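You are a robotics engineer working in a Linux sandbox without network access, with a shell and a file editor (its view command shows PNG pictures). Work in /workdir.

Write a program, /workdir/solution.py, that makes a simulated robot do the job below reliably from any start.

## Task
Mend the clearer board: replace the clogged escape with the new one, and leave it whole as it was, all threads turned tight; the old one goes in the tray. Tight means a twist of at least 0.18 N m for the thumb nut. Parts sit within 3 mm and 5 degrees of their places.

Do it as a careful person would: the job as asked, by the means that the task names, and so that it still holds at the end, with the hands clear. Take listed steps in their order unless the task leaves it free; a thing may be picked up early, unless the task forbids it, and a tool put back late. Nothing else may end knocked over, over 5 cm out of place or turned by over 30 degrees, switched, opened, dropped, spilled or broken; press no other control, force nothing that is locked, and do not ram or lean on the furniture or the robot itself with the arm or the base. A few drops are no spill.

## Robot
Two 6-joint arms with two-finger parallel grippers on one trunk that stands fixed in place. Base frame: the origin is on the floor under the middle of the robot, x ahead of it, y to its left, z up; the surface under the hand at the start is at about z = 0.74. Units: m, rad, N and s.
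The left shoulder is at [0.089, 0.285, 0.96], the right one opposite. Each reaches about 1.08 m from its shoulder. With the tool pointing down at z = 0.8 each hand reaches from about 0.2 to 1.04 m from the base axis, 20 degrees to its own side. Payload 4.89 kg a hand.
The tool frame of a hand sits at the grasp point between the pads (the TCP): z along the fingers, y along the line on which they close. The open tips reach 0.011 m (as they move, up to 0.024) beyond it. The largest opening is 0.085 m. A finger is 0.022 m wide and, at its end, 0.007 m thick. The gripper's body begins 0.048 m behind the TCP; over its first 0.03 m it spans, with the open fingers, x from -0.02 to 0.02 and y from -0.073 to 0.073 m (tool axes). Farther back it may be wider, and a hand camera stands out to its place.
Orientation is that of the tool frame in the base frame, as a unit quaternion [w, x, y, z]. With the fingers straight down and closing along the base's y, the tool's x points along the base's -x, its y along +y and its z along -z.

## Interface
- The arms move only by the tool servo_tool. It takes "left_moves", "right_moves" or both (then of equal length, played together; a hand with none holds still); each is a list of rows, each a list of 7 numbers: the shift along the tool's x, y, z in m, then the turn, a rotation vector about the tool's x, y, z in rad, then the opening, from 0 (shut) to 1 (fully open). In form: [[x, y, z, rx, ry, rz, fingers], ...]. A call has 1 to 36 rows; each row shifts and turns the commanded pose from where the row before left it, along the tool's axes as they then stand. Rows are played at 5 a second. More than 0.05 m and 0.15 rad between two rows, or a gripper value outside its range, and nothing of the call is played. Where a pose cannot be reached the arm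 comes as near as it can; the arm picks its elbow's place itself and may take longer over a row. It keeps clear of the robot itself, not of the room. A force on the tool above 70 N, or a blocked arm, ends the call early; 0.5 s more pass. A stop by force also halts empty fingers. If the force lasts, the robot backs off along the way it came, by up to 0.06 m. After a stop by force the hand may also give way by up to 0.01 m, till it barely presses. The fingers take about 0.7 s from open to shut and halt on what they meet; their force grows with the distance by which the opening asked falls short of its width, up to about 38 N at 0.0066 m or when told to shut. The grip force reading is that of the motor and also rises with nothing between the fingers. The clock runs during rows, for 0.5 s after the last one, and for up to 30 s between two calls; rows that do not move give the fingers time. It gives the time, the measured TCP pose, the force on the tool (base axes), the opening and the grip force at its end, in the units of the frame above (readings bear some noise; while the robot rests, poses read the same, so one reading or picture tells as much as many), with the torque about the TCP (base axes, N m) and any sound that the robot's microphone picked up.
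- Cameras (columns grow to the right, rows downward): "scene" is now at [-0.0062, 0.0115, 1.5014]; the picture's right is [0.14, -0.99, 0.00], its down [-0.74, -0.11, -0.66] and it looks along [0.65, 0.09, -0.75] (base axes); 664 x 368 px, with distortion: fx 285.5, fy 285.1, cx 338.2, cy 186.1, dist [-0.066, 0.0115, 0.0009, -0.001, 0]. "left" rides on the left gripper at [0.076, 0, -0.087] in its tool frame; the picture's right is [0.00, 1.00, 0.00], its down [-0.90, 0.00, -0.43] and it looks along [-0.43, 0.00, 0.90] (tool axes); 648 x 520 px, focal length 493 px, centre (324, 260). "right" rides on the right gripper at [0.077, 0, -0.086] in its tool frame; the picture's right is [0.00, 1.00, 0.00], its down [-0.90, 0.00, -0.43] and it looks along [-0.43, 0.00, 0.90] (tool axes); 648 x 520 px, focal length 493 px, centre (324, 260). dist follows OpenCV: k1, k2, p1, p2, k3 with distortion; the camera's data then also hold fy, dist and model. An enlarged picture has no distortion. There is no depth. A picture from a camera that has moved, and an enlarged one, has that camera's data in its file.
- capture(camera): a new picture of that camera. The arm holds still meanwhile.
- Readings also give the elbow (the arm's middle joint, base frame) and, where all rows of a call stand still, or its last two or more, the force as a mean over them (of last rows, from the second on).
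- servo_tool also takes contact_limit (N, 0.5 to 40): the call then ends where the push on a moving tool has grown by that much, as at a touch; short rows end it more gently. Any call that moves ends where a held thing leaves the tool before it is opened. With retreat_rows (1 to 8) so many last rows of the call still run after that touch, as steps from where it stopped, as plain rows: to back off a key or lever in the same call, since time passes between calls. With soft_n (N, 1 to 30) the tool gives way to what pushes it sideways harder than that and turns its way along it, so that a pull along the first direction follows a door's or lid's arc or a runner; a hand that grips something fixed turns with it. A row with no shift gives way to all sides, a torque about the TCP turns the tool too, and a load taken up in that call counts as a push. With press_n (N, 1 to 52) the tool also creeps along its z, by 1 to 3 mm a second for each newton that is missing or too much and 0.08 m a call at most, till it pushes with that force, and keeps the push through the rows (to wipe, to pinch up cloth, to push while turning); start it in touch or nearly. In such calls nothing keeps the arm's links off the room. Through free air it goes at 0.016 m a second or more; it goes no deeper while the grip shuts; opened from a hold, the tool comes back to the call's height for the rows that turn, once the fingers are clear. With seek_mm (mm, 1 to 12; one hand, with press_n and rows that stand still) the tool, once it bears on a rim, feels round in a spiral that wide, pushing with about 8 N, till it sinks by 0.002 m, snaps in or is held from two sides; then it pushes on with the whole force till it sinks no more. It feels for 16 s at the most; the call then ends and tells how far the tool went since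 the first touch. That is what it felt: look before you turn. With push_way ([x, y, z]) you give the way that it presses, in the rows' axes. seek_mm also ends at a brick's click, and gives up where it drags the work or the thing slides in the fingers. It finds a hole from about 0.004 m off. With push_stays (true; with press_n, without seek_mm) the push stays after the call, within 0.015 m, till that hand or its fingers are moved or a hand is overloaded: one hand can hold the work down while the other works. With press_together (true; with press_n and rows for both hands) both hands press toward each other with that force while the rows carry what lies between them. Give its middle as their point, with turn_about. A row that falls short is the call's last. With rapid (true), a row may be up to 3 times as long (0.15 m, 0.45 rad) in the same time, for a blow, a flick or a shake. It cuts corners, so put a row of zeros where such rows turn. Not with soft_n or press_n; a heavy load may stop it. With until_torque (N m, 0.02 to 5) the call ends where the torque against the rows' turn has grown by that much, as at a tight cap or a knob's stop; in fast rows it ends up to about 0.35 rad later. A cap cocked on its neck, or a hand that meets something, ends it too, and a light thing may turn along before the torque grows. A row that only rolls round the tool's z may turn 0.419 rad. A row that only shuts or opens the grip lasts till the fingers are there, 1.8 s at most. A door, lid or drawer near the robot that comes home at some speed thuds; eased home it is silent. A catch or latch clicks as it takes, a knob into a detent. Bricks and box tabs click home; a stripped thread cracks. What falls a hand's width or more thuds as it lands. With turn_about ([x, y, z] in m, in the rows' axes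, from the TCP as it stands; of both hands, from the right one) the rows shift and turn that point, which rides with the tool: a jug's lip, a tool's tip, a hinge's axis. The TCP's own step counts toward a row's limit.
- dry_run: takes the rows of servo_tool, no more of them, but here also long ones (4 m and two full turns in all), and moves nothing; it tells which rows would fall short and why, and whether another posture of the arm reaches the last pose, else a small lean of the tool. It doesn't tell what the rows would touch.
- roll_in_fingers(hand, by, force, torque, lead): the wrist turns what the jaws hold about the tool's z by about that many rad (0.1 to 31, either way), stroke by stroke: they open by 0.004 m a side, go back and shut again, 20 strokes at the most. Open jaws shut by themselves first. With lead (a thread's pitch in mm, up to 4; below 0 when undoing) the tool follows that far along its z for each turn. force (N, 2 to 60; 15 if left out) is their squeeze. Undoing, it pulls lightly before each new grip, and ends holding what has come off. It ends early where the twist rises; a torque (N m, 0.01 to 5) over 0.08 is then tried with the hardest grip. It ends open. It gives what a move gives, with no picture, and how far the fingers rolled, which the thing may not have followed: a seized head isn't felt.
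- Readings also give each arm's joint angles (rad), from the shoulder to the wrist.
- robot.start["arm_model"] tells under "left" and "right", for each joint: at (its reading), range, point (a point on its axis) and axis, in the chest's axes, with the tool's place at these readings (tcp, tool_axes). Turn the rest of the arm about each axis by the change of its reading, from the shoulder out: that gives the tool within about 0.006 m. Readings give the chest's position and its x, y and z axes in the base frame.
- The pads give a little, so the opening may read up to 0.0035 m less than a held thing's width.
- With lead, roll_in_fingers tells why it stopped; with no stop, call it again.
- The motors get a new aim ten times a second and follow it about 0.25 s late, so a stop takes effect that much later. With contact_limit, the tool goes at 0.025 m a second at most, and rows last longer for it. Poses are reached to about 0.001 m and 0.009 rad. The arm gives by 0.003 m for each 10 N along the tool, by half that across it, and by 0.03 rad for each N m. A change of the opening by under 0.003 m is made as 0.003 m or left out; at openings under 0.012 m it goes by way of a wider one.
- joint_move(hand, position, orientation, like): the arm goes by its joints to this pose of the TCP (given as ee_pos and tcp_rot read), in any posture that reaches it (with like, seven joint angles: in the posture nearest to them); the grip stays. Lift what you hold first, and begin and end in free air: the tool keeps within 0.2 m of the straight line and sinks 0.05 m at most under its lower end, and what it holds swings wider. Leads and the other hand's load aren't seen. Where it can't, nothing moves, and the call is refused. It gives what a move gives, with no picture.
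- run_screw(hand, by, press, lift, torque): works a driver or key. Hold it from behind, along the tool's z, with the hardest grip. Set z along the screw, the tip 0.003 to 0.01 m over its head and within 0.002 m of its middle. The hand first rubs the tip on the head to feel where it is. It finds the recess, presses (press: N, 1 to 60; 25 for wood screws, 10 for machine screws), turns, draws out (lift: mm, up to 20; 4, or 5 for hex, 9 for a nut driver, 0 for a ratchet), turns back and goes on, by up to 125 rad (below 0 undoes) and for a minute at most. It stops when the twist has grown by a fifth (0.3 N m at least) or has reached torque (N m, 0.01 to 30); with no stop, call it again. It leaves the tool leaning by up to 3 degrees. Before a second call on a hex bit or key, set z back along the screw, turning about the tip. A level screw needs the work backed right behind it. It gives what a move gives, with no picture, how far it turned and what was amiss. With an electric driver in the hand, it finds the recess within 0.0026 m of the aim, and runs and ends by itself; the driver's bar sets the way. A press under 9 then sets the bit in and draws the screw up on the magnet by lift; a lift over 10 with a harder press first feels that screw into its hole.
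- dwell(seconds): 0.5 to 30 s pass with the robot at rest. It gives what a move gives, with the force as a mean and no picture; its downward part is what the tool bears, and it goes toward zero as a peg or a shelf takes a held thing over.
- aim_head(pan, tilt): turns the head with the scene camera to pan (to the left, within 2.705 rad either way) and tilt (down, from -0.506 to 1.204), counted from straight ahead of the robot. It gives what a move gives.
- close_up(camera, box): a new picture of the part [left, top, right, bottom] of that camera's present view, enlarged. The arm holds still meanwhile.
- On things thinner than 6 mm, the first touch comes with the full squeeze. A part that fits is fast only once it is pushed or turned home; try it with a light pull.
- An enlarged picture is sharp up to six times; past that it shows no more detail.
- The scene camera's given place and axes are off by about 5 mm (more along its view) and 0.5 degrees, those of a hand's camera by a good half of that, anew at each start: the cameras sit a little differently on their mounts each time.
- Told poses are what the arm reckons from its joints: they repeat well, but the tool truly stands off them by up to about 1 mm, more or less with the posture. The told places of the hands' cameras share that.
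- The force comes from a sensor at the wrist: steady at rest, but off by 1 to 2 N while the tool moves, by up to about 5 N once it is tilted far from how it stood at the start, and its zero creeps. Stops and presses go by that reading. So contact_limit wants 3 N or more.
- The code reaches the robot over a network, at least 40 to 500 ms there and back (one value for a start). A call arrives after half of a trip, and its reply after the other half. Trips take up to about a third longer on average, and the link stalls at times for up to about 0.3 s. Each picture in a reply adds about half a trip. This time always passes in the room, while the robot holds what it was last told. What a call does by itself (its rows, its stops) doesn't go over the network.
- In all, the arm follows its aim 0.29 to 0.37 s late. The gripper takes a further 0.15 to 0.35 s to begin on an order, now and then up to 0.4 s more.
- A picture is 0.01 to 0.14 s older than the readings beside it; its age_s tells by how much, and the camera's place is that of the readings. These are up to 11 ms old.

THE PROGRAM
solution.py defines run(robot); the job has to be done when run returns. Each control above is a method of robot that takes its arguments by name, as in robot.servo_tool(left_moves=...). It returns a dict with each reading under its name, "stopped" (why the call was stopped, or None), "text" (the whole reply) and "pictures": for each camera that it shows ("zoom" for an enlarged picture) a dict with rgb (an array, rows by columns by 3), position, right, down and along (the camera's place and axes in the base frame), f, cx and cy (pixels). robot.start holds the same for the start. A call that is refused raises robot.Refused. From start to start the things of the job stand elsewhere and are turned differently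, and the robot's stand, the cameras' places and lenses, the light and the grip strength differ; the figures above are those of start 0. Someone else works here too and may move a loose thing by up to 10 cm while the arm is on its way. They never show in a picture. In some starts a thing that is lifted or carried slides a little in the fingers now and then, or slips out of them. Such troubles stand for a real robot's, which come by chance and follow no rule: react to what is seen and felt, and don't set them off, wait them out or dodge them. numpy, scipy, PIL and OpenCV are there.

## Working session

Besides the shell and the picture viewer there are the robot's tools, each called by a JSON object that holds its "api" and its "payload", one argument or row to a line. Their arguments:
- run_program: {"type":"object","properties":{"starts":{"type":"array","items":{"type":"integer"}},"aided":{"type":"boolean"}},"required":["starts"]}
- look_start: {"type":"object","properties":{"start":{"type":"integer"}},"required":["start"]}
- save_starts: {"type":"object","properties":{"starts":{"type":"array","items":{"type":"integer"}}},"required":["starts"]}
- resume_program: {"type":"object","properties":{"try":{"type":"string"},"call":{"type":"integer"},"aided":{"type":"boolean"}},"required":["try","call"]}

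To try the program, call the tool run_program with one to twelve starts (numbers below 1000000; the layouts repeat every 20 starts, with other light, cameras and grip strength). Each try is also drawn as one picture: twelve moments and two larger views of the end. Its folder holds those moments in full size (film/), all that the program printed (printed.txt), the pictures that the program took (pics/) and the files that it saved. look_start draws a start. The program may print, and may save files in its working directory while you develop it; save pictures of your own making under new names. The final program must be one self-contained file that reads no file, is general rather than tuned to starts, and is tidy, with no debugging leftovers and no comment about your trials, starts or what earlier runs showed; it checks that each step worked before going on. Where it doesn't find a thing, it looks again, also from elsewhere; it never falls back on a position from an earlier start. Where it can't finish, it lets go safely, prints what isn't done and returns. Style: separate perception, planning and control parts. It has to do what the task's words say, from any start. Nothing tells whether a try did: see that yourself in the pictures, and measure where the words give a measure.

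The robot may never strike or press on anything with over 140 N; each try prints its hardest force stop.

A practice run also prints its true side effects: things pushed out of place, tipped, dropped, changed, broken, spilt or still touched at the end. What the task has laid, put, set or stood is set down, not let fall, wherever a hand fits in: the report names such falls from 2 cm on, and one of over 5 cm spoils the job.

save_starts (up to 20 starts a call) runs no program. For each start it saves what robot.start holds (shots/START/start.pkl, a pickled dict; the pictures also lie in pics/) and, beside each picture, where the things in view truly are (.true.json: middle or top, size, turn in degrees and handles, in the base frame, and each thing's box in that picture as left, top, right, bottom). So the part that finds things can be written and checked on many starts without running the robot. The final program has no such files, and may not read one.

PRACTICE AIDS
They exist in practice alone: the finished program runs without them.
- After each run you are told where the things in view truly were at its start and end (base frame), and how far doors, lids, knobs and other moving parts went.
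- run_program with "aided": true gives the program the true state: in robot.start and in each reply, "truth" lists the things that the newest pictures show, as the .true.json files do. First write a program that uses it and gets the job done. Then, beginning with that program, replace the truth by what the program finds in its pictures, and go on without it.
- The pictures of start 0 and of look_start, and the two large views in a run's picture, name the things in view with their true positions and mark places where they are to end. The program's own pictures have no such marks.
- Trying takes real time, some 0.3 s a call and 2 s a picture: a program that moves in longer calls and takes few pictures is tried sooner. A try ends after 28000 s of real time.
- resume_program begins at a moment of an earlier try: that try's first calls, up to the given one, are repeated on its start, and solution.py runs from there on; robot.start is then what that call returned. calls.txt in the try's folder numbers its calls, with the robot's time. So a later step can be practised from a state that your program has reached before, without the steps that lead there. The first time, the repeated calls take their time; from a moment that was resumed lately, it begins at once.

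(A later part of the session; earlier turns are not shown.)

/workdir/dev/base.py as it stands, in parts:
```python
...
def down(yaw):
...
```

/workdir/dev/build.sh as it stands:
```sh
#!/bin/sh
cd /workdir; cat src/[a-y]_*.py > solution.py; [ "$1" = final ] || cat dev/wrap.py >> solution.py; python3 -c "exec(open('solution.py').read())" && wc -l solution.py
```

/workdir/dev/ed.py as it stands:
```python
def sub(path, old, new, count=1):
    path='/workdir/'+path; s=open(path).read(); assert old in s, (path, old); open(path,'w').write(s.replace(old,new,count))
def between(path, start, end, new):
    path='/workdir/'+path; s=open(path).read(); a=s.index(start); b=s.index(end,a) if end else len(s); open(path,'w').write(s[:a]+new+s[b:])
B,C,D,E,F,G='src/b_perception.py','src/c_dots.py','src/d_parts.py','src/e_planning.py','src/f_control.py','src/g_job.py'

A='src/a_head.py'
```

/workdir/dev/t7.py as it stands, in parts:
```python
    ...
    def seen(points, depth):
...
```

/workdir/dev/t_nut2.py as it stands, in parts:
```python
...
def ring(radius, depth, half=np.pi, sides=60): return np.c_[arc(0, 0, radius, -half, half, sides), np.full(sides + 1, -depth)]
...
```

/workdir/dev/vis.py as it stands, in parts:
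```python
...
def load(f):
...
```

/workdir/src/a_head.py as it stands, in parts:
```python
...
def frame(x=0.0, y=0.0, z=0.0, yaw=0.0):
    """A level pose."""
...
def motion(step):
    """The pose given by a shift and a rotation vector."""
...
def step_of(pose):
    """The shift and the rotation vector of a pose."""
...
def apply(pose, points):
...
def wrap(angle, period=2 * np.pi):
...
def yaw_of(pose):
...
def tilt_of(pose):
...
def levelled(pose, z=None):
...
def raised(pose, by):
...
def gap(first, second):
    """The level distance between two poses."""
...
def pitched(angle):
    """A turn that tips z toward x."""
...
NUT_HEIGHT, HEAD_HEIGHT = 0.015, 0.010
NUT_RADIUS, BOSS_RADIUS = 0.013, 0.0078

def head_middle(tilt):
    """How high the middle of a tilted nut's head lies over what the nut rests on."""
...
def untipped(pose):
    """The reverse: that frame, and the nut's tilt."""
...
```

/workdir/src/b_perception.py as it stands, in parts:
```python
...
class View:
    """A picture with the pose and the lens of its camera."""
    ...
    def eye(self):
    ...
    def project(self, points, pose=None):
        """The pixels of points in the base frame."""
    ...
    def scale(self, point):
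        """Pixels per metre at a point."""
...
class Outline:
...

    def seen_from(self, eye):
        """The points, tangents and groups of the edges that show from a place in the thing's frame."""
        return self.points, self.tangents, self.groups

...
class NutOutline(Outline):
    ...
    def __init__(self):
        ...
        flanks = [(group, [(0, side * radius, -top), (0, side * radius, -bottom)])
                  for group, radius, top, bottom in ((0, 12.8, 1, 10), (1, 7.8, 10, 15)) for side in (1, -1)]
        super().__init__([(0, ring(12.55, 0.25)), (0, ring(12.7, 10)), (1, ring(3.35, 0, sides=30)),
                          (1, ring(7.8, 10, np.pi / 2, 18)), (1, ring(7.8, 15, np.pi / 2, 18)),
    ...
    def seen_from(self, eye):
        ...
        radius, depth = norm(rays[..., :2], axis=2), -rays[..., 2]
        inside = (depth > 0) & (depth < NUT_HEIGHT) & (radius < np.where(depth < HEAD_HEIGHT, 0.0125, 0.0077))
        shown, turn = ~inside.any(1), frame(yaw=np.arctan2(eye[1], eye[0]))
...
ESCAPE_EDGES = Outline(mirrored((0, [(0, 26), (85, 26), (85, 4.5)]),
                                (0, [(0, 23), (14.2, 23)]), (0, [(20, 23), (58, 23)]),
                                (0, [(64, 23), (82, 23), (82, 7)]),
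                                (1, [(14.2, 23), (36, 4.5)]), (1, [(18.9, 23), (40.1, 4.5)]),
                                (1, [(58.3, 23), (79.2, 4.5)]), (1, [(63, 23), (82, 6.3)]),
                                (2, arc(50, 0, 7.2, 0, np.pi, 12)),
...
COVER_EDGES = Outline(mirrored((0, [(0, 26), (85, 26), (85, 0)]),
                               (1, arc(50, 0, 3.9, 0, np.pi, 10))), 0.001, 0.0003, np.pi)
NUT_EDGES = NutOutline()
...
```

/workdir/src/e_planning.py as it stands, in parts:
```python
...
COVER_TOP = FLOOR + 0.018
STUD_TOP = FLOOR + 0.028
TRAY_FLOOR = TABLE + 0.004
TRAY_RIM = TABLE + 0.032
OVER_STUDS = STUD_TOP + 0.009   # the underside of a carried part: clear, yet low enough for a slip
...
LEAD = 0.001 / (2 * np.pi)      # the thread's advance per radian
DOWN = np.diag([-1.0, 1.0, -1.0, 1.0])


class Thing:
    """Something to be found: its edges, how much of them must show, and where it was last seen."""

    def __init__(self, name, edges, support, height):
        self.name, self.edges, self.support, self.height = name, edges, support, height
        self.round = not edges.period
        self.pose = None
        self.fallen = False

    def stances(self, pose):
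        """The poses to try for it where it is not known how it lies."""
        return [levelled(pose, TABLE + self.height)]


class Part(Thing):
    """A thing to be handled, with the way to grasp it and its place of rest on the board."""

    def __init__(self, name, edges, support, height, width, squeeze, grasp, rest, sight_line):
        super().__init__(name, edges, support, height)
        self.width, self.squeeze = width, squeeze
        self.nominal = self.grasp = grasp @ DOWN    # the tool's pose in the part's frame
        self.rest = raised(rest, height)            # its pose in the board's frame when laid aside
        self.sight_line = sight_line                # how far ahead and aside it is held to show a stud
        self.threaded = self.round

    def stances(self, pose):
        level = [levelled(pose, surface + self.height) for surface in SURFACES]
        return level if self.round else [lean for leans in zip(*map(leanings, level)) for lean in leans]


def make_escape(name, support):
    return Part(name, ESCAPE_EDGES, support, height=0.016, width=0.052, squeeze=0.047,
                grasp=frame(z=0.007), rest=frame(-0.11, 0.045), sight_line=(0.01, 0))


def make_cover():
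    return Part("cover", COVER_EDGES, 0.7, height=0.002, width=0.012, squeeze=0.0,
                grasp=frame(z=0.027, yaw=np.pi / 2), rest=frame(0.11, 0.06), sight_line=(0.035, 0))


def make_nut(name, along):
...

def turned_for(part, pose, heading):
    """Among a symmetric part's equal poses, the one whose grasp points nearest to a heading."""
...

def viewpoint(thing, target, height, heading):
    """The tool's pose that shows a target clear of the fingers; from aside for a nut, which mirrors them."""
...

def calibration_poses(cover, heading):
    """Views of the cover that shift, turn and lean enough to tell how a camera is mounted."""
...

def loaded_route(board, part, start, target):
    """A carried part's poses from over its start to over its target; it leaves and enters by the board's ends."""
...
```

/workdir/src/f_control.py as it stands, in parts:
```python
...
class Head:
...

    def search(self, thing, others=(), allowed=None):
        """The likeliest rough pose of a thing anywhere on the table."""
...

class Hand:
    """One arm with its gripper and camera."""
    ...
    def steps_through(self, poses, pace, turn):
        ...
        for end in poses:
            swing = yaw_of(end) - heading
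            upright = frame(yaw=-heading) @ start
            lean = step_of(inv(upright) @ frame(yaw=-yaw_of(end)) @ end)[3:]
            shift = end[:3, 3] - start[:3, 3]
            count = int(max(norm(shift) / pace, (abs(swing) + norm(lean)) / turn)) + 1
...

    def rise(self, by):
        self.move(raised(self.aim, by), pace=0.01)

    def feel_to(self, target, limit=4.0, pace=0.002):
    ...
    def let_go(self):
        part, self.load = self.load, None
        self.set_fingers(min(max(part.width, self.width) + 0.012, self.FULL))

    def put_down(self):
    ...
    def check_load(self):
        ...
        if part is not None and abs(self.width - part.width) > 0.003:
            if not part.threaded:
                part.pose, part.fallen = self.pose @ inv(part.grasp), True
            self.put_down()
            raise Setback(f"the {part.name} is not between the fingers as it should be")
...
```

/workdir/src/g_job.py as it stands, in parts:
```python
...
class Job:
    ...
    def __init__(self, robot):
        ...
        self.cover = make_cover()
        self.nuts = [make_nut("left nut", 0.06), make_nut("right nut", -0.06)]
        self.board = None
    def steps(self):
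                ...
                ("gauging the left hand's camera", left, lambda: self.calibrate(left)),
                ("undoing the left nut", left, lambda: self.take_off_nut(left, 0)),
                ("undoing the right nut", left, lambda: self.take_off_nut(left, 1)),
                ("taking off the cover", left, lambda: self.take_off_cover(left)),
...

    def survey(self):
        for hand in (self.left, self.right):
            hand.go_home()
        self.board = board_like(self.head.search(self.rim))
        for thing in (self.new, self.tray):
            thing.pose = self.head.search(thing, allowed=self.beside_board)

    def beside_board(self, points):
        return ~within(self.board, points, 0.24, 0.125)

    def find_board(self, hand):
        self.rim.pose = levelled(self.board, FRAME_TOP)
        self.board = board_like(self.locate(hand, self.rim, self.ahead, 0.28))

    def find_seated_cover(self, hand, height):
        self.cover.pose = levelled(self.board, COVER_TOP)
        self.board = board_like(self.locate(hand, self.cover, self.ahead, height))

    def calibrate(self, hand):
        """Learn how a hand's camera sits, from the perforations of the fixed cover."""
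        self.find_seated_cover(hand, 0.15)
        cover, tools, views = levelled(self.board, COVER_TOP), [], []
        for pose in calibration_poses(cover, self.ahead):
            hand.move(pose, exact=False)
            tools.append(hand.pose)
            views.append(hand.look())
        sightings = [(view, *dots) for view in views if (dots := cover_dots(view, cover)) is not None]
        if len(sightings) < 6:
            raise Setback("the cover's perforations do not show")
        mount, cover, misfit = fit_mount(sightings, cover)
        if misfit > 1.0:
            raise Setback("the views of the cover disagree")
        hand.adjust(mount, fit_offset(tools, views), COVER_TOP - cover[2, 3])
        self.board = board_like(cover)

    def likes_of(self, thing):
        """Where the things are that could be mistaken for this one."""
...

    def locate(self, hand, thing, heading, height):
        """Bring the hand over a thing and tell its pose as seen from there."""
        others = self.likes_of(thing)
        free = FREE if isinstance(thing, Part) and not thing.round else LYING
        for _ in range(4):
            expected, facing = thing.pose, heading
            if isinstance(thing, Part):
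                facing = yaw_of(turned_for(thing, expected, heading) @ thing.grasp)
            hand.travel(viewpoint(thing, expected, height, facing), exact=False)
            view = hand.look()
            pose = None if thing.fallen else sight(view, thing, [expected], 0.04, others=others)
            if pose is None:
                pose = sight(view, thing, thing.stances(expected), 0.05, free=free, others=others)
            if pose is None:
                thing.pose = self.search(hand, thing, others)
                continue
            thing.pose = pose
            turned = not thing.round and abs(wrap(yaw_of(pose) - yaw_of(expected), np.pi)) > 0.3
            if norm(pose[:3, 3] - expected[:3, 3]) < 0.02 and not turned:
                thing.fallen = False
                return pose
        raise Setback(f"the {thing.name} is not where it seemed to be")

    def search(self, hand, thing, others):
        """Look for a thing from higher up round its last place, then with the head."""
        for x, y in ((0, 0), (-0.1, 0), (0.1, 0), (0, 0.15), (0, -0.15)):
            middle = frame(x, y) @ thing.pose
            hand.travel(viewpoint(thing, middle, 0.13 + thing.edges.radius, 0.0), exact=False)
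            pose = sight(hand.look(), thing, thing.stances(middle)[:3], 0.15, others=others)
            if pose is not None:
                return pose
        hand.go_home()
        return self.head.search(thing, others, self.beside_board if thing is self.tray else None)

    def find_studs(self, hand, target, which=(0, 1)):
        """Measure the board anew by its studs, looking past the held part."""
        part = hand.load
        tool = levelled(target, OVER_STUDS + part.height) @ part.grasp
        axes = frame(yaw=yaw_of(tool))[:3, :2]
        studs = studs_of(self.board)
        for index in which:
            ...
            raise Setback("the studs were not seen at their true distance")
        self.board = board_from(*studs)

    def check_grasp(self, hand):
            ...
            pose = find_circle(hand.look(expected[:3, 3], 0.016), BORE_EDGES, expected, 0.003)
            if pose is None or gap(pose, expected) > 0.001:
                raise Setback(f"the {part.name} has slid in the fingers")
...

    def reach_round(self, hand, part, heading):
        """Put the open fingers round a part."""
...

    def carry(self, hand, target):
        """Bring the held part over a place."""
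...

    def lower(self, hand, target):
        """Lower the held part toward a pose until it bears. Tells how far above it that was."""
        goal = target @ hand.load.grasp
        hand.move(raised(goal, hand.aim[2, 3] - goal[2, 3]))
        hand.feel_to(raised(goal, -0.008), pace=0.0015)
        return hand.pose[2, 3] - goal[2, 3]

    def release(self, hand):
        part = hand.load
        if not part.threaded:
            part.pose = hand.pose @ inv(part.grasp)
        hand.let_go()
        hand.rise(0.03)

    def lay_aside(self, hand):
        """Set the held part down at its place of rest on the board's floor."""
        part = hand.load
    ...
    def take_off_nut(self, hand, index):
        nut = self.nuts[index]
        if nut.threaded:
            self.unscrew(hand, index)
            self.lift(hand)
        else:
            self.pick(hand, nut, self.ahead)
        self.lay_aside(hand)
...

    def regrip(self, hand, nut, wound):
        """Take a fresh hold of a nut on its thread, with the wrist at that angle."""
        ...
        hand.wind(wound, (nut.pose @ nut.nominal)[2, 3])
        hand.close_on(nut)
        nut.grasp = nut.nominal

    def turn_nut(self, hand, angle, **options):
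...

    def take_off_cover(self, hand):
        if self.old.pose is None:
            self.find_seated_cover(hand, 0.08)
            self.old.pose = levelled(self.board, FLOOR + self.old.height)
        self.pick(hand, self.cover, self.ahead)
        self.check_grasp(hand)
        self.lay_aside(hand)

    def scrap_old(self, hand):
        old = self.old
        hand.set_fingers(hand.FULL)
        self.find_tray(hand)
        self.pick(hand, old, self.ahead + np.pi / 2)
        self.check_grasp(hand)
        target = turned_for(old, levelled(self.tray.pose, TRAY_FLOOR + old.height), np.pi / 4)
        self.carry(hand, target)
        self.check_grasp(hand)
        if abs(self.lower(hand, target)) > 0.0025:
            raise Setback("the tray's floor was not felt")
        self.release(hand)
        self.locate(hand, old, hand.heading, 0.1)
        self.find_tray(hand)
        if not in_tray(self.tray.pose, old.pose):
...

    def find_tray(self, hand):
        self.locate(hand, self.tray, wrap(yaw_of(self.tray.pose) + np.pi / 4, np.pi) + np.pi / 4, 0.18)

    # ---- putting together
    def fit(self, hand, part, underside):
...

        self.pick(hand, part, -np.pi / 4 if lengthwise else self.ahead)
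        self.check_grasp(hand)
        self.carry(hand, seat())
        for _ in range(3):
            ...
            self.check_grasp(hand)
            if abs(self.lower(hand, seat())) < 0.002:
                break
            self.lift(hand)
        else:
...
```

View /workdir/pics/m.png

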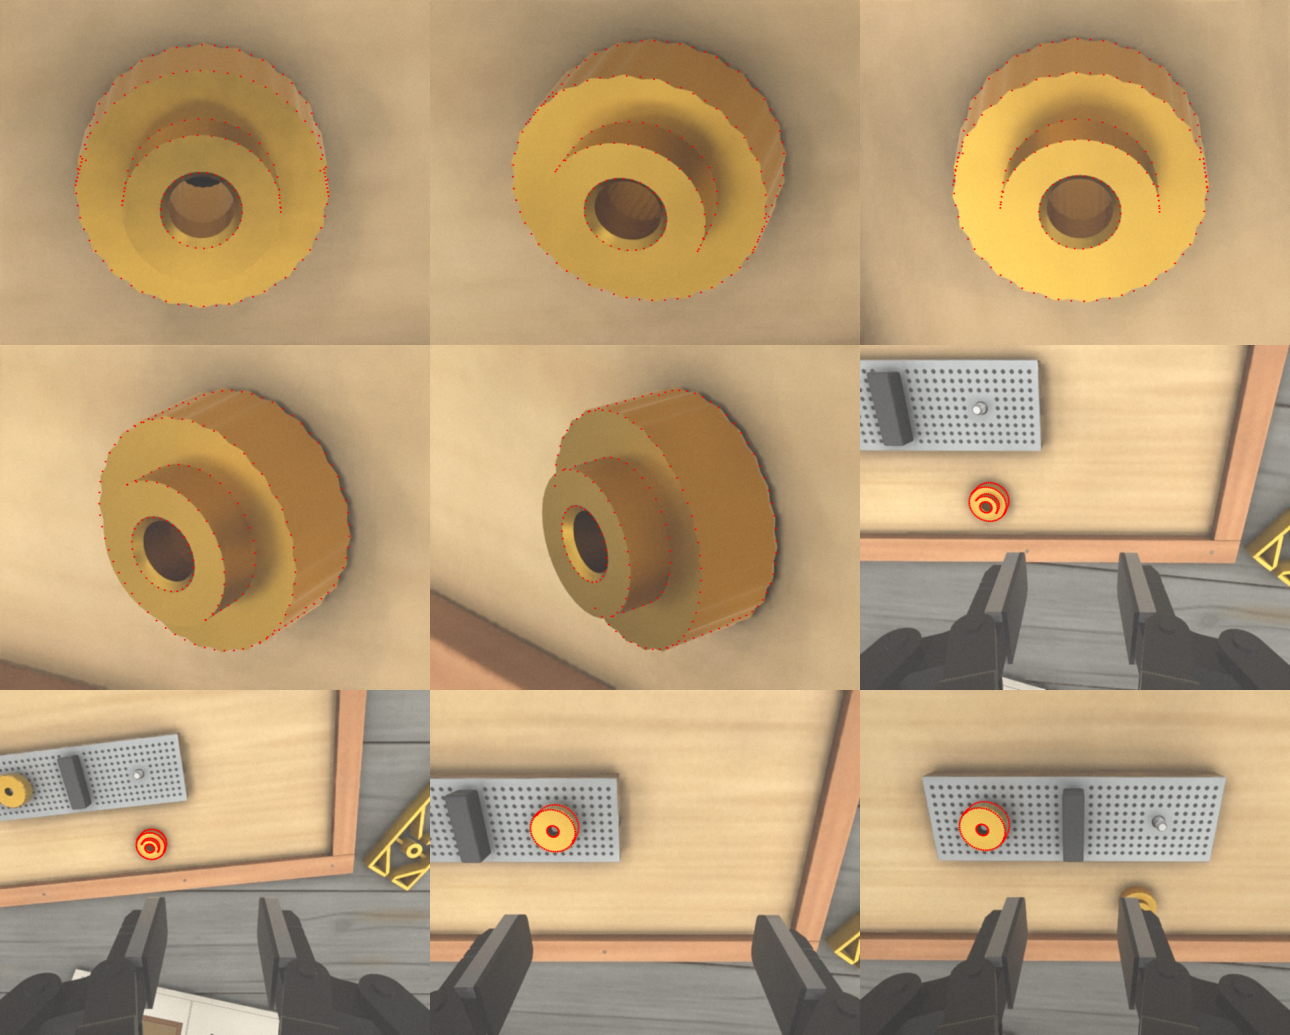

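```bash
cd /workdir && cat > /tmp/e2.py <<'E'
exec(open('/workdir/dev/ed.py').read())
sub(B,'((0, 12.8, 1, 10), (1, 7.8, 10, 15))','((0, 13, 1, 10), (1, 8, 10, 15))')
between(B,'        super().__init__([(0, ring(12.55','    def seen_from(self, eye):\n        way','''        super().__init__([(0, ring(12.45, 0)), (0, ring(13, 10)), (1, ring(3.35, 0, sides=30)),
                          (1, ring(8, 10, np.pi / 2, 18)), (1, ring(8, 15, np.pi / 2, 18)),
                          (1, ring(4.1, 15, sides=30)), *flanks], 0.0006, 0.0004, 0)

''')
sub(B,'0.0125, 0.0077','0.0127, 0.0078')
sub(A,'0.013, 0.0078','0.013, 0.008')
open(D,'w').write('''def sight(view, thing, planes, reach, turn=np.pi, free=LYING, allowed=None):
    """A thing's best-supported pose near any of some poses, or None. A nut is given as if it stood upright."""
    dotted = fit_dots(view, planes[0], free) if thing.edges is COVER_EDGES else None
    if dotted is not None:
        return dotted
    fits = find_outline(view, thing.edges, planes, reach, turn, FREE if thing.round else free, allowed=allowed)
    if not fits or fits[0][1] < thing.support:
        return None
    return untipped(fits[0][0])[0] if thing.round else fits[0][0]


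def apart(view, points, poses):
    """Which points do not show at the same place in a picture as any of some poses."""
    clear = np.ones(points.shape[:-1], bool)
    for pose in poses:
        clear &= norm(view.project(points) - view.project(pose[:3, 3]), axis=-1) > 0.015 * view.scale(pose[:3, 3])
    return clear


def leanings(pose):
    """A pose, and the same leaning to its four sides."""
    return [pose @ motion([0, 0, 0, roll, pitch, 0])
            for roll, pitch in ((0, 0), (0, 0.12), (0, -0.12), (0.2, 0), (-0.2, 0))]


def find_circle(view, outline, guess, reach):
    """The middle of a bore or of a stud's tip in an enlarged view, or None."""
    fits = find_outline(view, outline, [guess], reach)
    return frame(*fits[0][0][:3, 3], yaw_of(guess)) if fits and fits[0][1] > 0.6 else None


def nut_between(views, guess):
    """A nut's upright frame and its tilt from two enlarged views, or None unless they agree."""
    planes = [raised(guess, up) for up in (0, -0.005, 0.005)]
    fits = [find_outline(view, NUT_EDGES, planes, 0.012, free=FREE)[:1] for view in views]
    if not all(fit and fit[0][1] > 0.55 for fit in fits):
        return None
    poses = [fit[0][0] for fit in fits]
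    ways = [apply(pose, [0, 0, -HEAD_HEIGHT / 2]) - view.eye for pose, view in zip(poses, views)]
    across = [np.eye(3) - np.outer(way, way) / (way @ way) for way in ways]
    middle = inv(sum(across)) @ sum(a @ view.eye for a, view in zip(across, views))
    if norm(across[0] @ (middle - views[0].eye)) > 0.001 or poses[0][:3, 2] @ poses[1][:3, 2] < 0.96:
        return None
    pose = np.eye(4)
    pose[:3, 2] = (poses[0] + poses[1])[:3, 2] / norm((poses[0] + poses[1])[:3, 2])
    pose[:3, 3] = middle + pose[:3, 2] * HEAD_HEIGHT / 2
    return untipped(pose)


''')
# ---- planning
sub(E,'''STUD_TOP = FLOOR + 0.028
''','''STUD_TOP = FLOOR + 0.028
HANDLE_TOP = FLOOR + 0.033
''')
sub(E,'''DOWN = np.diag([-1.0, 1.0, -1.0, 1.0])
''','''DOWN = np.diag([-1.0, 1.0, -1.0, 1.0])
TIPS = 0.024                    # how far the fingers reach beyond the tool's frame
STAND = frame(0.165, 0.05, NUT_HEIGHT)      # where on the board a tipped nut is stood up
LEAN = np.pi / 3                # how far the hand leans over the board's end for that
''')
between(E,'class Thing:','def turned_for','''class Thing:
    """Something to be found: its edges, how much of them must show, and where it was last seen."""

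    def __init__(self, name, edges, support, height):
        self.name, self.edges, self.support, self.height = name, edges, support, height
        self.round = not edges.period
        self.pose = None
        self.fallen = False

    def stances(self, pose, reach):
        """The planes to look for it on, and how far on each, where it is not known how it lies."""
        return [levelled(pose, TABLE + self.height)], reach


class Part(Thing):
    """A thing to be handled, with the way to grasp it and its place of rest on the board."""

    def __init__(self, name, edges, support, height, width, squeeze, grasp, rest, sight_line):
        super().__init__(name, edges, support, height)
        self.width, self.squeeze = width, squeeze
        self.nominal = self.grasp = grasp @ DOWN    # the tool's pose in the part's frame
        self.rest = raised(rest, height)            # its pose in the board's frame when laid aside
        self.sight_line = sight_line                # how far ahead and aside it is held to show a stud
        self.threaded = False

    def stances(self, pose, reach):
        level = [levelled(pose, surface + self.height) for surface in SURFACES]
        return [lean for plane in level for lean in (leanings(plane) if reach < 0.1 else [plane])], reach


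class Nut(Part):
    """A thumb nut. Its pose is always upright; tilt tells how far it is really tipped toward that pose's x."""

    def __init__(self, name, along):
        super().__init__(name, NUT_EDGES, 0.68, NUT_HEIGHT, width=0.0255, squeeze=0.0,
                         grasp=frame(z=0.012), rest=frame(along, -0.062), sight_line=(0.03, 0.045))
        self.tilt = 0.0

    @property
    def upright(self):
        return self.tilt < 0.15

    @property
    def on_side(self):
        return np.sin(self.tilt) > 0.15

    def stances(self, pose, reach):
        shifts = np.linspace(-2 / 3, 2 / 3, 3) * reach
        return [frame(x, y) @ levelled(pose, surface + self.height)
                for surface in SURFACES[:3] for x in shifts for y in shifts], reach / 3


def make_escape(name, support):
    return Part(name, ESCAPE_EDGES, support, height=0.016, width=0.052, squeeze=0.047,
                grasp=frame(z=0.007), rest=frame(-0.11, 0.045), sight_line=(0.01, 0))


def make_cover():
    return Part("cover", COVER_EDGES, 0.7, height=0.002, width=0.012, squeeze=0.0,
                grasp=frame(z=0.027, yaw=np.pi / 2), rest=frame(0.11, 0.06), sight_line=(0.035, 0))


''')
between(E,'def viewpoint','def calibration_poses','''def viewpoint(target, height, heading, aside=0.0):
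    """The tool's pose that shows a target clear of the fingers."""
    return frame(*target[:3, 3], heading) @ frame(0.045 - 0.36 * height, aside, height) @ DOWN


def search_spots(board, last):
    """Places to look from above: the last known one, then the nearest along the table."""
    spots = [frame(x, y) @ board for x in (-0.08, 0.08) for y in np.arange(-3, 4) * 0.15]
    return [last] + sorted(spots, key=lambda spot: gap(spot, last))[:7]


''')
sub(E,'''def loaded_route(''','''def ground(board, nut, points):
    """How high the whole board, and a nut beside or on it, stand at some points."""
    blocks = [(board, 0.23, 0.115, FRAME_TOP), (board, 0.21, 0.095, FLOOR), (board, 0.085, 0.026, COVER_TOP),
              (board, 0.006, 0.024, HANDLE_TOP), *[(stud, 0.003, 0.003, STUD_TOP) for stud in studs_of(board)],
              (nut, NUT_RADIUS, NUT_RADIUS, nut[2, 3])]
    heights = np.full(len(points), TABLE)
    for pose, half_length, half_width, top in blocks:
        heights[within(pose, points, half_length, half_width)] = top
    return heights


def nut_grasp(board, nut, other, heading):
    """The tool's pose round a loose nut's rim: where the fingers get deepest, as near a heading as may be."""
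    middle = nut.pose[2, 3] - NUT_HEIGHT + head_middle(nut.tilt)
    fingers = [(x, side * y, 0) for x in np.linspace(-0.012, 0.012, 7)
               for y in np.linspace(0.014, 0.028, 5) for side in (1, -1)]

    def tips(yaw):
        under = ground(board, other.pose, apply(frame(*nut.pose[:3, 3], yaw), fingers))
        return max(middle - 0.007, under.max() + 0.0015)

    turns = [wrap(yaw_of(nut.pose) - heading, np.pi)] if nut.on_side else sorted(np.arange(-6, 6) * 0.26, key=abs)
    yaw = min(heading + np.array(turns), key=tips)
    return frame(*nut.pose[:2, 3], tips(yaw) + TIPS, yaw) @ DOWN


def righting(nut, yaw):
    """The tool's poses round a tipped nut on the floor, before and after turning it up by a right angle at most."""
    tilt = max(nut.tilt - np.pi / 2, 0.0)
    before, after = (frame(*nut.pose[:2, 3], FLOOR + head_middle(angle), yaw) for angle in (nut.tilt, tilt))
    inward = 0.0035     # the nut's middle lies so far behind the tips, whose lower corners just clear the floor
    across = (head_middle(nut.tilt) - 0.001 - inward * np.cos(LEAN)) / np.sin(LEAN) - 0.011
    tool = DOWN @ frame(-across, 0, inward - TIPS)
    return before @ pitched(LEAN) @ tool, after @ pitched(LEAN - nut.tilt + tilt) @ tool


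def loaded_route(''')
# ---- control
between(F,'    def search(self, thing','class Hand:','''    def search(self, thing, allowed=None):
        """The likeliest rough pose of a thing anywhere on the table, or None."""
        best, most = None, 0.45
        for pan in (0.0, -0.45, 0.45):
            self.robot.aim_head(pan=pan, tilt=0.88)
            whole = View(self.robot.capture(camera="scene")["pictures"]["scene"])
            table, tried = frame(0.6, 0, TABLE + thing.height), []
            for rough, support in find_outline(whole, thing.edges, [table], 0.65, count=8, allowed=allowed):
                if support < 0.3 or any(gap(rough, other) < 0.04 for other in tried):
                    continue
                tried.append(rough)
                near = View(zoomed(self.robot, "scene", whole, rough[:3, 3], 2.2 * thing.edges.radius))
                for pose, support in find_outline(near, thing.edges, [rough], 0.05, allowed=allowed):
                    if support > most:
                        best, most = pose, support
                if most > 0.8:
                    return best
        return best


''')
sub(F,'''    def rise(self, by):
        self.move(raised(self.aim, by), pace=0.01)
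''','''    def rise(self, by):
        self.move(raised(self.aim, by), pace=0.01)
''')
# ---- job
sub(G,'''[make_nut("left nut", 0.06), make_nut("right nut", -0.06)]''','''[Nut("left nut", 0.06), Nut("right nut", -0.06)]
        self.parts = [self.old, self.new, self.cover, *self.nuts]''')
between(G,'    def survey(self):','    def calibrate','''    def survey(self):
        """Find the board, the new escape and the tray roughly, with the hands out of the way."""
        for hand in (self.left, self.right):
            hand.go_home()
        rim = self.head.search(self.rim)
        if rim is None:
            raise Unfinished("the board is nowhere to be seen")
        self.board = board_like(rim)
        self.old.pose = levelled(self.board, FLOOR + self.old.height)
        for nut, stud in zip(self.nuts, studs_of(self.board)):
            nut.pose = levelled(stud, COVER_TOP + nut.height)
        for thing in (self.new, self.tray):
            thing.pose = self.head.search(thing, self.beside_board)

    def beside_board(self, points):
        return ~within(self.board, points, 0.24, 0.125)

    def place_board(self, pose):
        """Take on a new measure of the board; what lies on it has moved along."""
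        shift = board_like(pose) @ inv(self.board)
        for part in self.parts:
            if part.pose is not None and on_board(self.board, part.pose):
                part.pose = shift @ part.pose
        self.board = board_like(pose)

    def find_board(self, hand):
        self.rim.pose = levelled(self.board, FRAME_TOP)
        self.place_board(self.locate(hand, self.rim, self.ahead, 0.28))

    def find_seated_cover(self, hand, height):
        self.cover.pose = levelled(self.board, COVER_TOP)
        self.place_board(self.locate(hand, self.cover, self.ahead, height))
        self.cover.pose = levelled(self.board, COVER_TOP)

''')
sub(G,'''        self.board = board_like(cover)
''','''        self.place_board(cover)
''')
between(G,'    def likes_of','    def find_studs','''    def locate(self, hand, thing, heading, height):
        """Bring the hand over a thing and tell its pose as seen from there."""
        for expected in self.guesses(hand, thing):
            for _ in range(3):
                pose = None if expected is None else self.inspect(hand, thing, expected, heading, height)
                if pose is None:
                    break
                turned = not thing.round and abs(wrap(yaw_of(pose) - yaw_of(expected), np.pi)) > 0.3
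                if norm(pose[:3, 3] - expected[:3, 3]) < 0.02 and not turned:
                    thing.pose, thing.fallen = pose, False
                    return pose
                expected = pose
        raise Setback(f"the {thing.name} is nowhere to be seen")

    def guesses(self, hand, thing):
        """Where a thing may be: at its last place, or where it shows from higher up or to the head."""
        yield thing.pose
        for number, spot in enumerate(search_spots(self.board, self.board if thing.pose is None else thing.pose)):
            hand.travel(viewpoint(levelled(spot, FLOOR), 0.14 + thing.edges.radius, 0.0), exact=False)
            yield self.spot(hand.look(), thing, *thing.stances(spot, 0.12), FREE)
            if number == 0 and not thing.round:
                hand.go_home()
                yield self.head.search(thing, self.beside_board if thing in (self.tray, self.new) else None)

    def inspect(self, hand, thing, expected, heading, height):
        """Look for a thing from close above a place; from aside for a nut, which mirrors the fingers."""
        if isinstance(thing, Part):
            heading = yaw_of(turned_for(thing, expected, heading) @ thing.nominal)
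        hand.travel(viewpoint(expected, height, heading, 0.05 * thing.round), exact=False)
        view = hand.look()
        pose = None if thing.fallen else self.spot(view, thing, [expected], 0.03, LYING)
        return self.spot(view, thing, *thing.stances(expected, 0.06), FREE) if pose is None else pose

    def spot(self, view, thing, planes, reach, free):
        """A thing's pose in a view, apart from those that could be mistaken for it, or None."""
        likes = [part.pose for part in self.parts
                 if part is not thing and part.edges is thing.edges and part.pose is not None]

        def allowed(points):
            return apart(view, points, likes) & (within(self.board, points, 0.4, 0.2) | (not thing.round))

        return sight(view, thing, planes, reach, free=free if isinstance(thing, Part) else LYING, allowed=allowed)

    def find_nut(self, hand, nut):
        """Measure where a nut is and how it is tilted, from two sides."""
        for heading in self.ahead + np.array([0, 1, -1]):
            guess = self.locate(hand, nut, heading, 0.08)
            views = [hand.look(guess[:3, 3], 0.03)]
            hand.move(viewpoint(guess, 0.08, heading, -0.05), exact=False)
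            found = nut_between(views + [hand.look(guess[:3, 3], 0.03)], guess)
            if found is not None:
                nut.pose, nut.tilt = found
                return
        raise Setback(f"the views of the {nut.name} disagree")

''')
sub(G,'''        self.board = board_from(*studs)''','''        self.place_board(board_from(*studs))''')
sub(G,'gap(pose, expected) > 0.001:','gap(pose, expected) > 0.0015:')
between(G,'    def reach_round','    def carry','''    def reach_round(self, hand, part, goal):
        """Put the open fingers round a part, with the tool at a goal."""
        hand.set_fingers(part.width + 0.014)
        hand.move(raised(goal, 0.03))
        if hand.feel_to(goal, pace=0.004) and hand.pose[2, 3] > goal[2, 3] + 0.004:
            raise Setback(f"the fingers met something beside the {part.name}")

    def grasp(self, hand, part, goal):
        self.reach_round(hand, part, goal)
        hand.close_on(part)
        part.grasp = inv(part.pose) @ hand.pose

    def pick(self, hand, part, heading):
        """Take an escape or the cover up, and see how it sits in the fingers."""
        part.grasp = part.nominal
        hand.set_fingers(max(hand.opening, part.width + 0.014))
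        part.pose = turned_for(part, self.locate(hand, part, heading, 0.08), heading)
        self.grasp(hand, part, part.pose @ part.nominal)
        self.lift(hand)
        self.check_grasp(hand)

    def pick_nut(self, hand, nut):
        """Take a nut up: undo it if it is on a stud, and stand it up first if it has tipped over."""
        other, = (one for one in self.nuts if one is not nut)
        hand.set_fingers(max(hand.opening, nut.width + 0.014))
        self.find_seated_cover(hand, 0.08)
        for _ in range(8):
            self.find_nut(hand, nut)
            stand = self.board @ STAND
            yaw = yaw_of(nut.pose if nut.on_side else stand)
            if nut.upright and any(gap(nut.pose, stud) < 0.006 for stud in studs_of(self.board)):
                self.unscrew(hand, nut)
            elif not nut.upright and gap(nut.pose, stand) < 0.02 and abs(wrap(yaw - yaw_of(stand))) < 0.35:
                self.turn_up(hand, nut, yaw)
                continue
            else:
                nut.pose = frame(*nut.pose[:3, 3], yaw)
                self.grasp(hand, nut, nut_grasp(self.board, nut, other, self.ahead))
            self.lift(hand)
            if nut.upright:
                return
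            self.set_down(hand, stand if nut.on_side else turned_for(nut, stand, self.ahead))
        raise Setback(f"the {nut.name} cannot be stood up")

    def turn_up(self, hand, nut, yaw):
        """Take a tipped nut with the hand leaning, swing the hand over, and set the nut down again."""
        before, after = righting(nut, yaw)
        self.grasp(hand, nut, before)
        hand.move(raised(before, 0.015), raised(after, 0.015))
        hand.feel_to(raised(after, -0.003), pace=0.0015)
        hand.let_go()
        hand.rise(0.04)

    def lift(self, hand):
        """Raise the held part until it is clear, unless it is held fast."""
        part, start = hand.load, hand.aim
        pose = hand.pose @ inv(part.grasp)
        rise = clearance(self.board, pose) + part.height - pose[2, 3]
        if rise > 0.001 and hand.feel_to(raised(start, rise), limit=5.0, pace=0.005):
            hand.feel_to(start, limit=15.0)
            self.release(hand)
            raise Setback(f"the {part.name} is held fast")

''')
between(G,'    def lower','    def release','''    def lower(self, hand, target):
        """Lower the held part toward a pose until it bears."""
        goal = target @ hand.load.grasp
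        hand.move(raised(goal, hand.aim[2, 3] - goal[2, 3]))
        hand.feel_to(raised(goal, -0.008), pace=0.0015)

    def bears_at(self, hand, target):
        """Whether the lowered part has come to bear at a pose's height, even if it slid on the way."""
        def there():
            return abs((hand.pose @ inv(hand.load.grasp) - target)[2, 3]) < 0.002

        if not there():
            self.check_grasp(hand)
        return there()

''')
between(G,'    def lay_aside','    def regrip','''    def set_down(self, hand, target):
        part = hand.load
        self.carry(hand, target)
        self.lower(hand, target)
        self.release(hand)
        part.pose = levelled(part.pose, target[2, 3])

    def lay_aside(self, hand):
        """Set the held part down at its place of rest on the board's floor."""
        part = hand.load
        lengthwise = part.edges is ESCAPE_EDGES
        self.set_down(hand, turned_for(part, self.board @ part.rest, self.ahead - lengthwise * hand.sign * np.pi / 2))

    def free_hand(self, hand):
        """After a setback: let go of a nut that is on its thread, and set anything else down."""
        if hand.load is None:
            return
        if hand.load.threaded:
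            self.release(hand)
        elif tilt_of(hand.aim) > 0.4:
            hand.put_down()
        else:
            self.lift(hand)
            self.lay_aside(hand)

    # ---- taking apart

    def take_off_nut(self, hand, nut):
        self.pick_nut(hand, nut)
        self.lay_aside(hand)

    def unscrew(self, hand, nut):
        """Undo a nut stroke by stroke, until it comes away."""
        nut.pose = turned_for(nut, nut.pose, self.ahead)
        self.reach_round(hand, nut, nut.pose @ nut.nominal)
        for _ in range(14):
            self.regrip(hand, nut, -hand.SWING)
            self.turn_nut(hand, 2 * hand.SWING)
            if not self.held_by_thread(hand):
                return
        raise Unfinished(f"the {nut.name} does not come off")

''')
sub(G,'''        hand.close_on(nut)
        nut.grasp = nut.nominal
''','''        nut.grasp, nut.threaded = nut.nominal, True
        hand.close_on(nut)
''')
between(G,'    def take_off_cover','    def find_tray','''    def take_off_cover(self, hand):
        self.pick(hand, self.cover, self.ahead)
        self.lay_aside(hand)

    def scrap_old(self, hand):
        old = self.old
        hand.set_fingers(hand.FULL)
        self.find_tray(hand)
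        self.pick(hand, old, self.ahead + np.pi / 2)
        target = turned_for(old, levelled(self.tray.pose, TRAY_FLOOR + old.height), np.pi / 4)
        self.carry(hand, target)
        self.check_grasp(hand)
        self.lower(hand, target)
        if not self.bears_at(hand, target):
            raise Setback("the tray's floor was not felt")
        self.release(hand)
        self.locate(hand, old, hand.heading, 0.1)
        self.find_tray(hand)
        if not in_tray(self.tray.pose, old.pose):
            raise Setback(f"the {old.name} does not lie in the tray")

''')
sub(G,'''        self.locate(hand, self.tray, wrap(yaw_of(self.tray.pose) + np.pi / 4, np.pi) + np.pi / 4, 0.18)
''','''        yaw = 0.0 if self.tray.pose is None else yaw_of(self.tray.pose)
        self.locate(hand, self.tray, wrap(yaw + np.pi / 4, np.pi) + np.pi / 4, 0.18)
''')
sub(G,'''else self.ahead)
        self.check_grasp(hand)
        self.carry(hand, seat())''','''else self.ahead)
        self.carry(hand, seat())''')
sub(G,'''            if abs(self.lower(hand, seat())) < 0.002:
                break''','''            self.lower(hand, seat())
            if self.bears_at(hand, seat()):
                break''')
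sub(G,'''        if nut.threaded:
            self.take_off_nut(hand, index)
        self.find_seated_cover(hand, 0.08)
        self.pick(hand, nut, self.ahead)
''','''        self.pick_nut(hand, nut)
''')
sub(G,'self.take_off_nut(left, 0)','self.take_off_nut(left, self.nuts[0])')
sub(G,'self.take_off_nut(left, 1)','self.take_off_nut(left, self.nuts[1])')
sub(G,'''        if not part.threaded:
            part.pose = hand.pose @ inv(part.grasp)
        hand.let_go()''','''        part.pose, part.threaded = hand.pose @ inv(part.grasp), False
        hand.let_go()''')
sub(F,'''            if not part.threaded:
                part.pose, part.fallen = self.pose @ inv(part.grasp), True
''','''            part.pose, part.fallen, part.threaded = self.pose @ inv(part.grasp), True, False
''')
E
python3 /tmp/e2.py && grep -n "threaded" src/*.py | head -20
```

```text
src/e_planning.py:48:        self.threaded = False
src/f_control.py:202:            part.pose, part.fallen, part.threaded = self.pose @ inv(part.grasp), True, False
src/g_job.py:283:        part.pose, part.threaded = hand.pose @ inv(part.grasp), False
src/g_job.py:304:        if hand.load.threaded:
src/g_job.py:334:        nut.grasp, nut.threaded = nut.nominal, True
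src/g_job.py:347:        hand.load.threaded = False
src/g_job.py:351:                hand.load.threaded = True
```

```bash
cd /workdir && cat > /tmp/e3.py <<'E'
exec(open('/workdir/dev/ed.py').read())
sub(F,'''        part, self.load = self.load, None
''','''        part, self.load = self.load, None
        part.grasp, part.threaded = part.nominal, False
''')
sub(F,'part.pose, part.fallen, part.threaded = self.pose @ inv(part.grasp), True, False','part.pose, part.fallen = self.pose @ inv(part.grasp), True')
sub(G,'''        part = hand.load
        part.pose, part.threaded = hand.pose @ inv(part.grasp), False
''','''        hand.load.pose = hand.pose @ inv(hand.load.grasp)
''')
sub(G,'nut.grasp, nut.threaded = nut.nominal, True','nut.threaded = True')
sub(G,'''        part.grasp = part.nominal
        hand.set_fingers(max''','''        hand.set_fingers(max''')
sub(F,'''            swing = yaw_of(end) - heading
''','''            swing = yaw_of(end) - heading
            if abs(wrap(swing)) < 0.1:
                swing = wrap(swing)
''')
E
python3 /tmp/e3.py; cat > dev/wrap.py <<'E'


# ---- development logging
import pickle, sys, traceback, builtins, json, zlib
np.set_printoptions(precision=2, suppress=True, linewidth=200)
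CFG = json.load(open('/workdir/dev/cfg.json'))
_SEEN = set(); _LOG = []; _TXT = []; _N = [0]; _JOB = []; _RNG = []; _TRUTH = {}
def dbg(*a): _TXT.append(f'[{_N[0]}] ' + ' '.join(str(x) for x in a))
def print(*a):
    dbg('>>>', *a)
    if CFG.get('verbose') or str(a[0]).startswith(('Setback', 'Stopped', '#')): builtins.print(f'[{_N[0]}]', *a)
def _p(T): return None if T is None else '(%.1f %.1f %.1f | %.1f tilt %.1f)' % (*T[:3, 3] * 1e3, np.degrees(yaw_of(T)), np.degrees(np.arccos(np.clip(T[2, 2], -1, 1))))
class _Spy:
    def __init__(self, robot): self._r = robot; self.start = robot.start; self.Refused = robot.Refused; self.drops = 0
    def raw(self, name, kw):
        r = getattr(self._r, name)(**kw); _N[0] += 1
        _LOG.append((_N[0], name, kw, {k: v for k, v in r.items() if k != 'pictures'}))
        h = 'left' if 'left_moves' in kw else 'right' if 'right_moves' in kw else None
        if h:
            rows = np.array(kw[h + '_moves'])
            extra = [l for l in r['text'].split('\n') if not l.startswith(('left', 'right', 'chest', 'head', 'time_s', 'stopped in'))]
            dbg('  ', h[0], 't%.0f' % r['time_s'], len(rows), 'rows', {k: v for k, v in kw.items() if 'moves' not in k} or '', np.array(r[h + '_ee_pos']) * 1e3, 'j7', r[h + '_joint angles'][-1], 'F', r[h + '_ft_force'], 'Tz', r[h + '_ft_torque'][2], 'w', r[h + '_grip_width'], r[h + '_grasp_force'], (r['stopped'] or '').replace('the force on the tool changed by as much as was asked', 'TOUCH').split('; the commanded')[0][:120], extra or '')
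        elif 'truth' in r and name != 'aim_head':
            now = {(t['name'][:7], *t['centre'], t['yaw'], t.get('tilt')) for t in r['truth'] if 'centre' in t and t['name'][:4] in ('clea', 'new ', 'perf', 'thum', 'clog', 'tray')}
            if now - _SEEN: dbg('   TRUE', sorted(now - _SEEN)); _SEEN.update(now)
        return r
    def __getattr__(self, name):
        def call(**kw):
            h = 'left' if 'left_moves' in kw else 'right' if 'right_moves' in kw else None
            if h and CFG.get('drop') and _JOB and self.drops < CFG.get('most', 5):
                hand = getattr(_JOB[0], h); rows = np.array(kw[h + '_moves']); rng = _RNG[0]; part = hand.load
                way = norm(rows[:, :3], axis=1).sum()
                if part is not None and not part.threaded and 'press_n' not in kw and way > 0.005 and any(w in part.name for w in CFG.get('which', [''])) and rng.random() < CFG['drop'] * (0.4 + way / 0.1):
                    k = int(rng.integers(0, max(1, len(rows) - 1))); self.drops += 1
                    cut = np.r_[rows, np.c_[np.zeros((4, 6)), np.full(4, rows[0, 6])]][:k + 3].copy(); cut[k:, 6] = (part.width + 0.008) / 0.085
                    print('# injected drop of', part.name)
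                    self.raw(name, {**kw, h + '_moves': cut[:36].tolist()})
                    r = dict(self.raw(name, {h + '_moves': [[0] * 6 + [float(cut[-1, 6])]] * 2}))
                    r['stopped'] = 'the held thing left the tool'; r[h + '_grip_width'] = hand.opening
                    return r
            return self.raw(name, kw)
        return call
_fo = find_outline
_names = {id(v): k for k, v in list(globals().items()) if isinstance(v, Outline)}
def find_outline(view, outline, planes, reach, *a, **k):
    r = _fo(view, outline, planes, reach, *a, **k)
    _LOG.append((_N[0], 'find', dict(pose=view.pose, outline=_names[id(outline)], plane=planes[0], planes=planes, reach=reach, a=a), r))
    if not _IN[0]: dbg('  find', _names[id(outline)], _p(planes[0]), [round(float(q), 2) for _, q in r[:4]], _p(r[0][0]) if r else None)
    return r
_IN = [0]; _si = sight
def sight(view, thing, guesses, *a, **k):
    _IN[0] = 1; n = len(_LOG); r = _si(view, thing, guesses, *a, **k); _IN[0] = 0
    dbg('  sight', thing.name, len(guesses), _p(guesses[len(guesses) // 6]), '->', _p(r), [[round(float(q), 2) for _, q in e[3][:3]] for e in _LOG[n:]]); return r
_nb = nut_between
def nut_between(*a):
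    r = _nb(*a); dbg('between', r and (_p(r[0]), 'TILT %.0f' % np.degrees(r[1]))); return r
_fo2 = fit_offset
def fit_offset(*a):
    r = _fo2(*a); dbg('offset', r * 1e3); return r
_fm = fit_mount
def fit_mount(s, c):
    r = _fm(s, c); dbg('MOUNT', len(s), step_of(r[0]) * 1e3, _p(r[1]), 'rms %.2f' % r[2]); return r
def _trace(cls, name, after):
    f = getattr(cls, name)
    def g(self, *a, **k):
        r = f(self, *a, **k); dbg(name, after(self, r, *a)); return r
    setattr(cls, name, g)
_trace(Job, 'check_grasp', lambda s, r, h, *a: (h.load.name, step_of(inv(h.load.grasp) @ h.load.nominal) * [1e3, 1e3, 1e3, 57.3, 57.3, 57.3]))
_trace(Job, 'lower', lambda s, r, h, t: (h.load.name, round(float((h.pose @ inv(h.load.grasp) - t)[2, 3]) * 1e3, 1)))
_trace(Job, 'find_studs', lambda s, r, *a: _p(s.board))
_trace(Job, 'turn_up', lambda s, r, *a: '')
_init = Job.__init__
def _init2(self, robot): _init(self, robot); _JOB.append(self)
Job.__init__ = _init2
_steps = Job.steps
def _scenario(job):
    steps, L, rng, nut = _steps(job), job.left, _RNG[0], job.nuts[0]
    def drop():
        if L.load is None: return
        spot = studs_of(job.board)[0] @ frame(*rng.uniform([-0.02, -0.065], [0.07, 0.065]), 0.012 + 0.015, 0)
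        lean = rng.uniform(0, 0.9) * (rng.random() < 0.7)
        L.move(frame(*spot[:3, 3], job.ahead + rng.uniform(-1, 1)) @ raised(pitched(lean), 0.006 * (lean > 0)) @ nut.nominal)
        nut.pose, nut.fallen = levelled(spot), True; print('# drop'); L.let_go(); L.play([np.zeros(6)] * 5)
    def breakaway(nut):
        job.find_nut(L, nut); nut.pose = turned_for(nut, nut.pose, job.ahead); job.reach_round(L, nut, nut.pose @ nut.nominal)
        job.regrip(L, nut, 0.0); tw = []
        for _ in range(14): job.turn_nut(L, 0.06); tw.append(round(-L.twist * 100))
        job.release(L); print('# breakaway', nut.name, tw)
    if CFG.get('mode') == 'nutdrop':
        pick = ('pick', L, lambda: job.pick_nut(L, nut))
        return [steps[1], pick] + [('drop', L, drop), pick] * CFG['n'] + [('aside', L, lambda: job.lay_aside(L)), steps[8]] + [('undo', L, lambda n=n: breakaway(n)) for n in job.nuts]
    return steps
Job.steps = _scenario
_run = run
def run(robot):
    _RNG.append(np.random.default_rng(zlib.crc32(robot.start['pictures']['left']['rgb'].tobytes()) + CFG.get('seed', 0)))
    try: _run(_Spy(robot))
    except Exception: builtins.print(traceback.format_exc()[-700:]); dbg(traceback.format_exc())
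    open('dbg.txt', 'w').write('\n'.join(_TXT)); pickle.dump(_LOG, open('log.pkl', 'wb'))
E
echo '{"mode":"nutdrop","n":5}' > dev/cfg.json; dev/build.sh
```

```text
1491 solution.py
```

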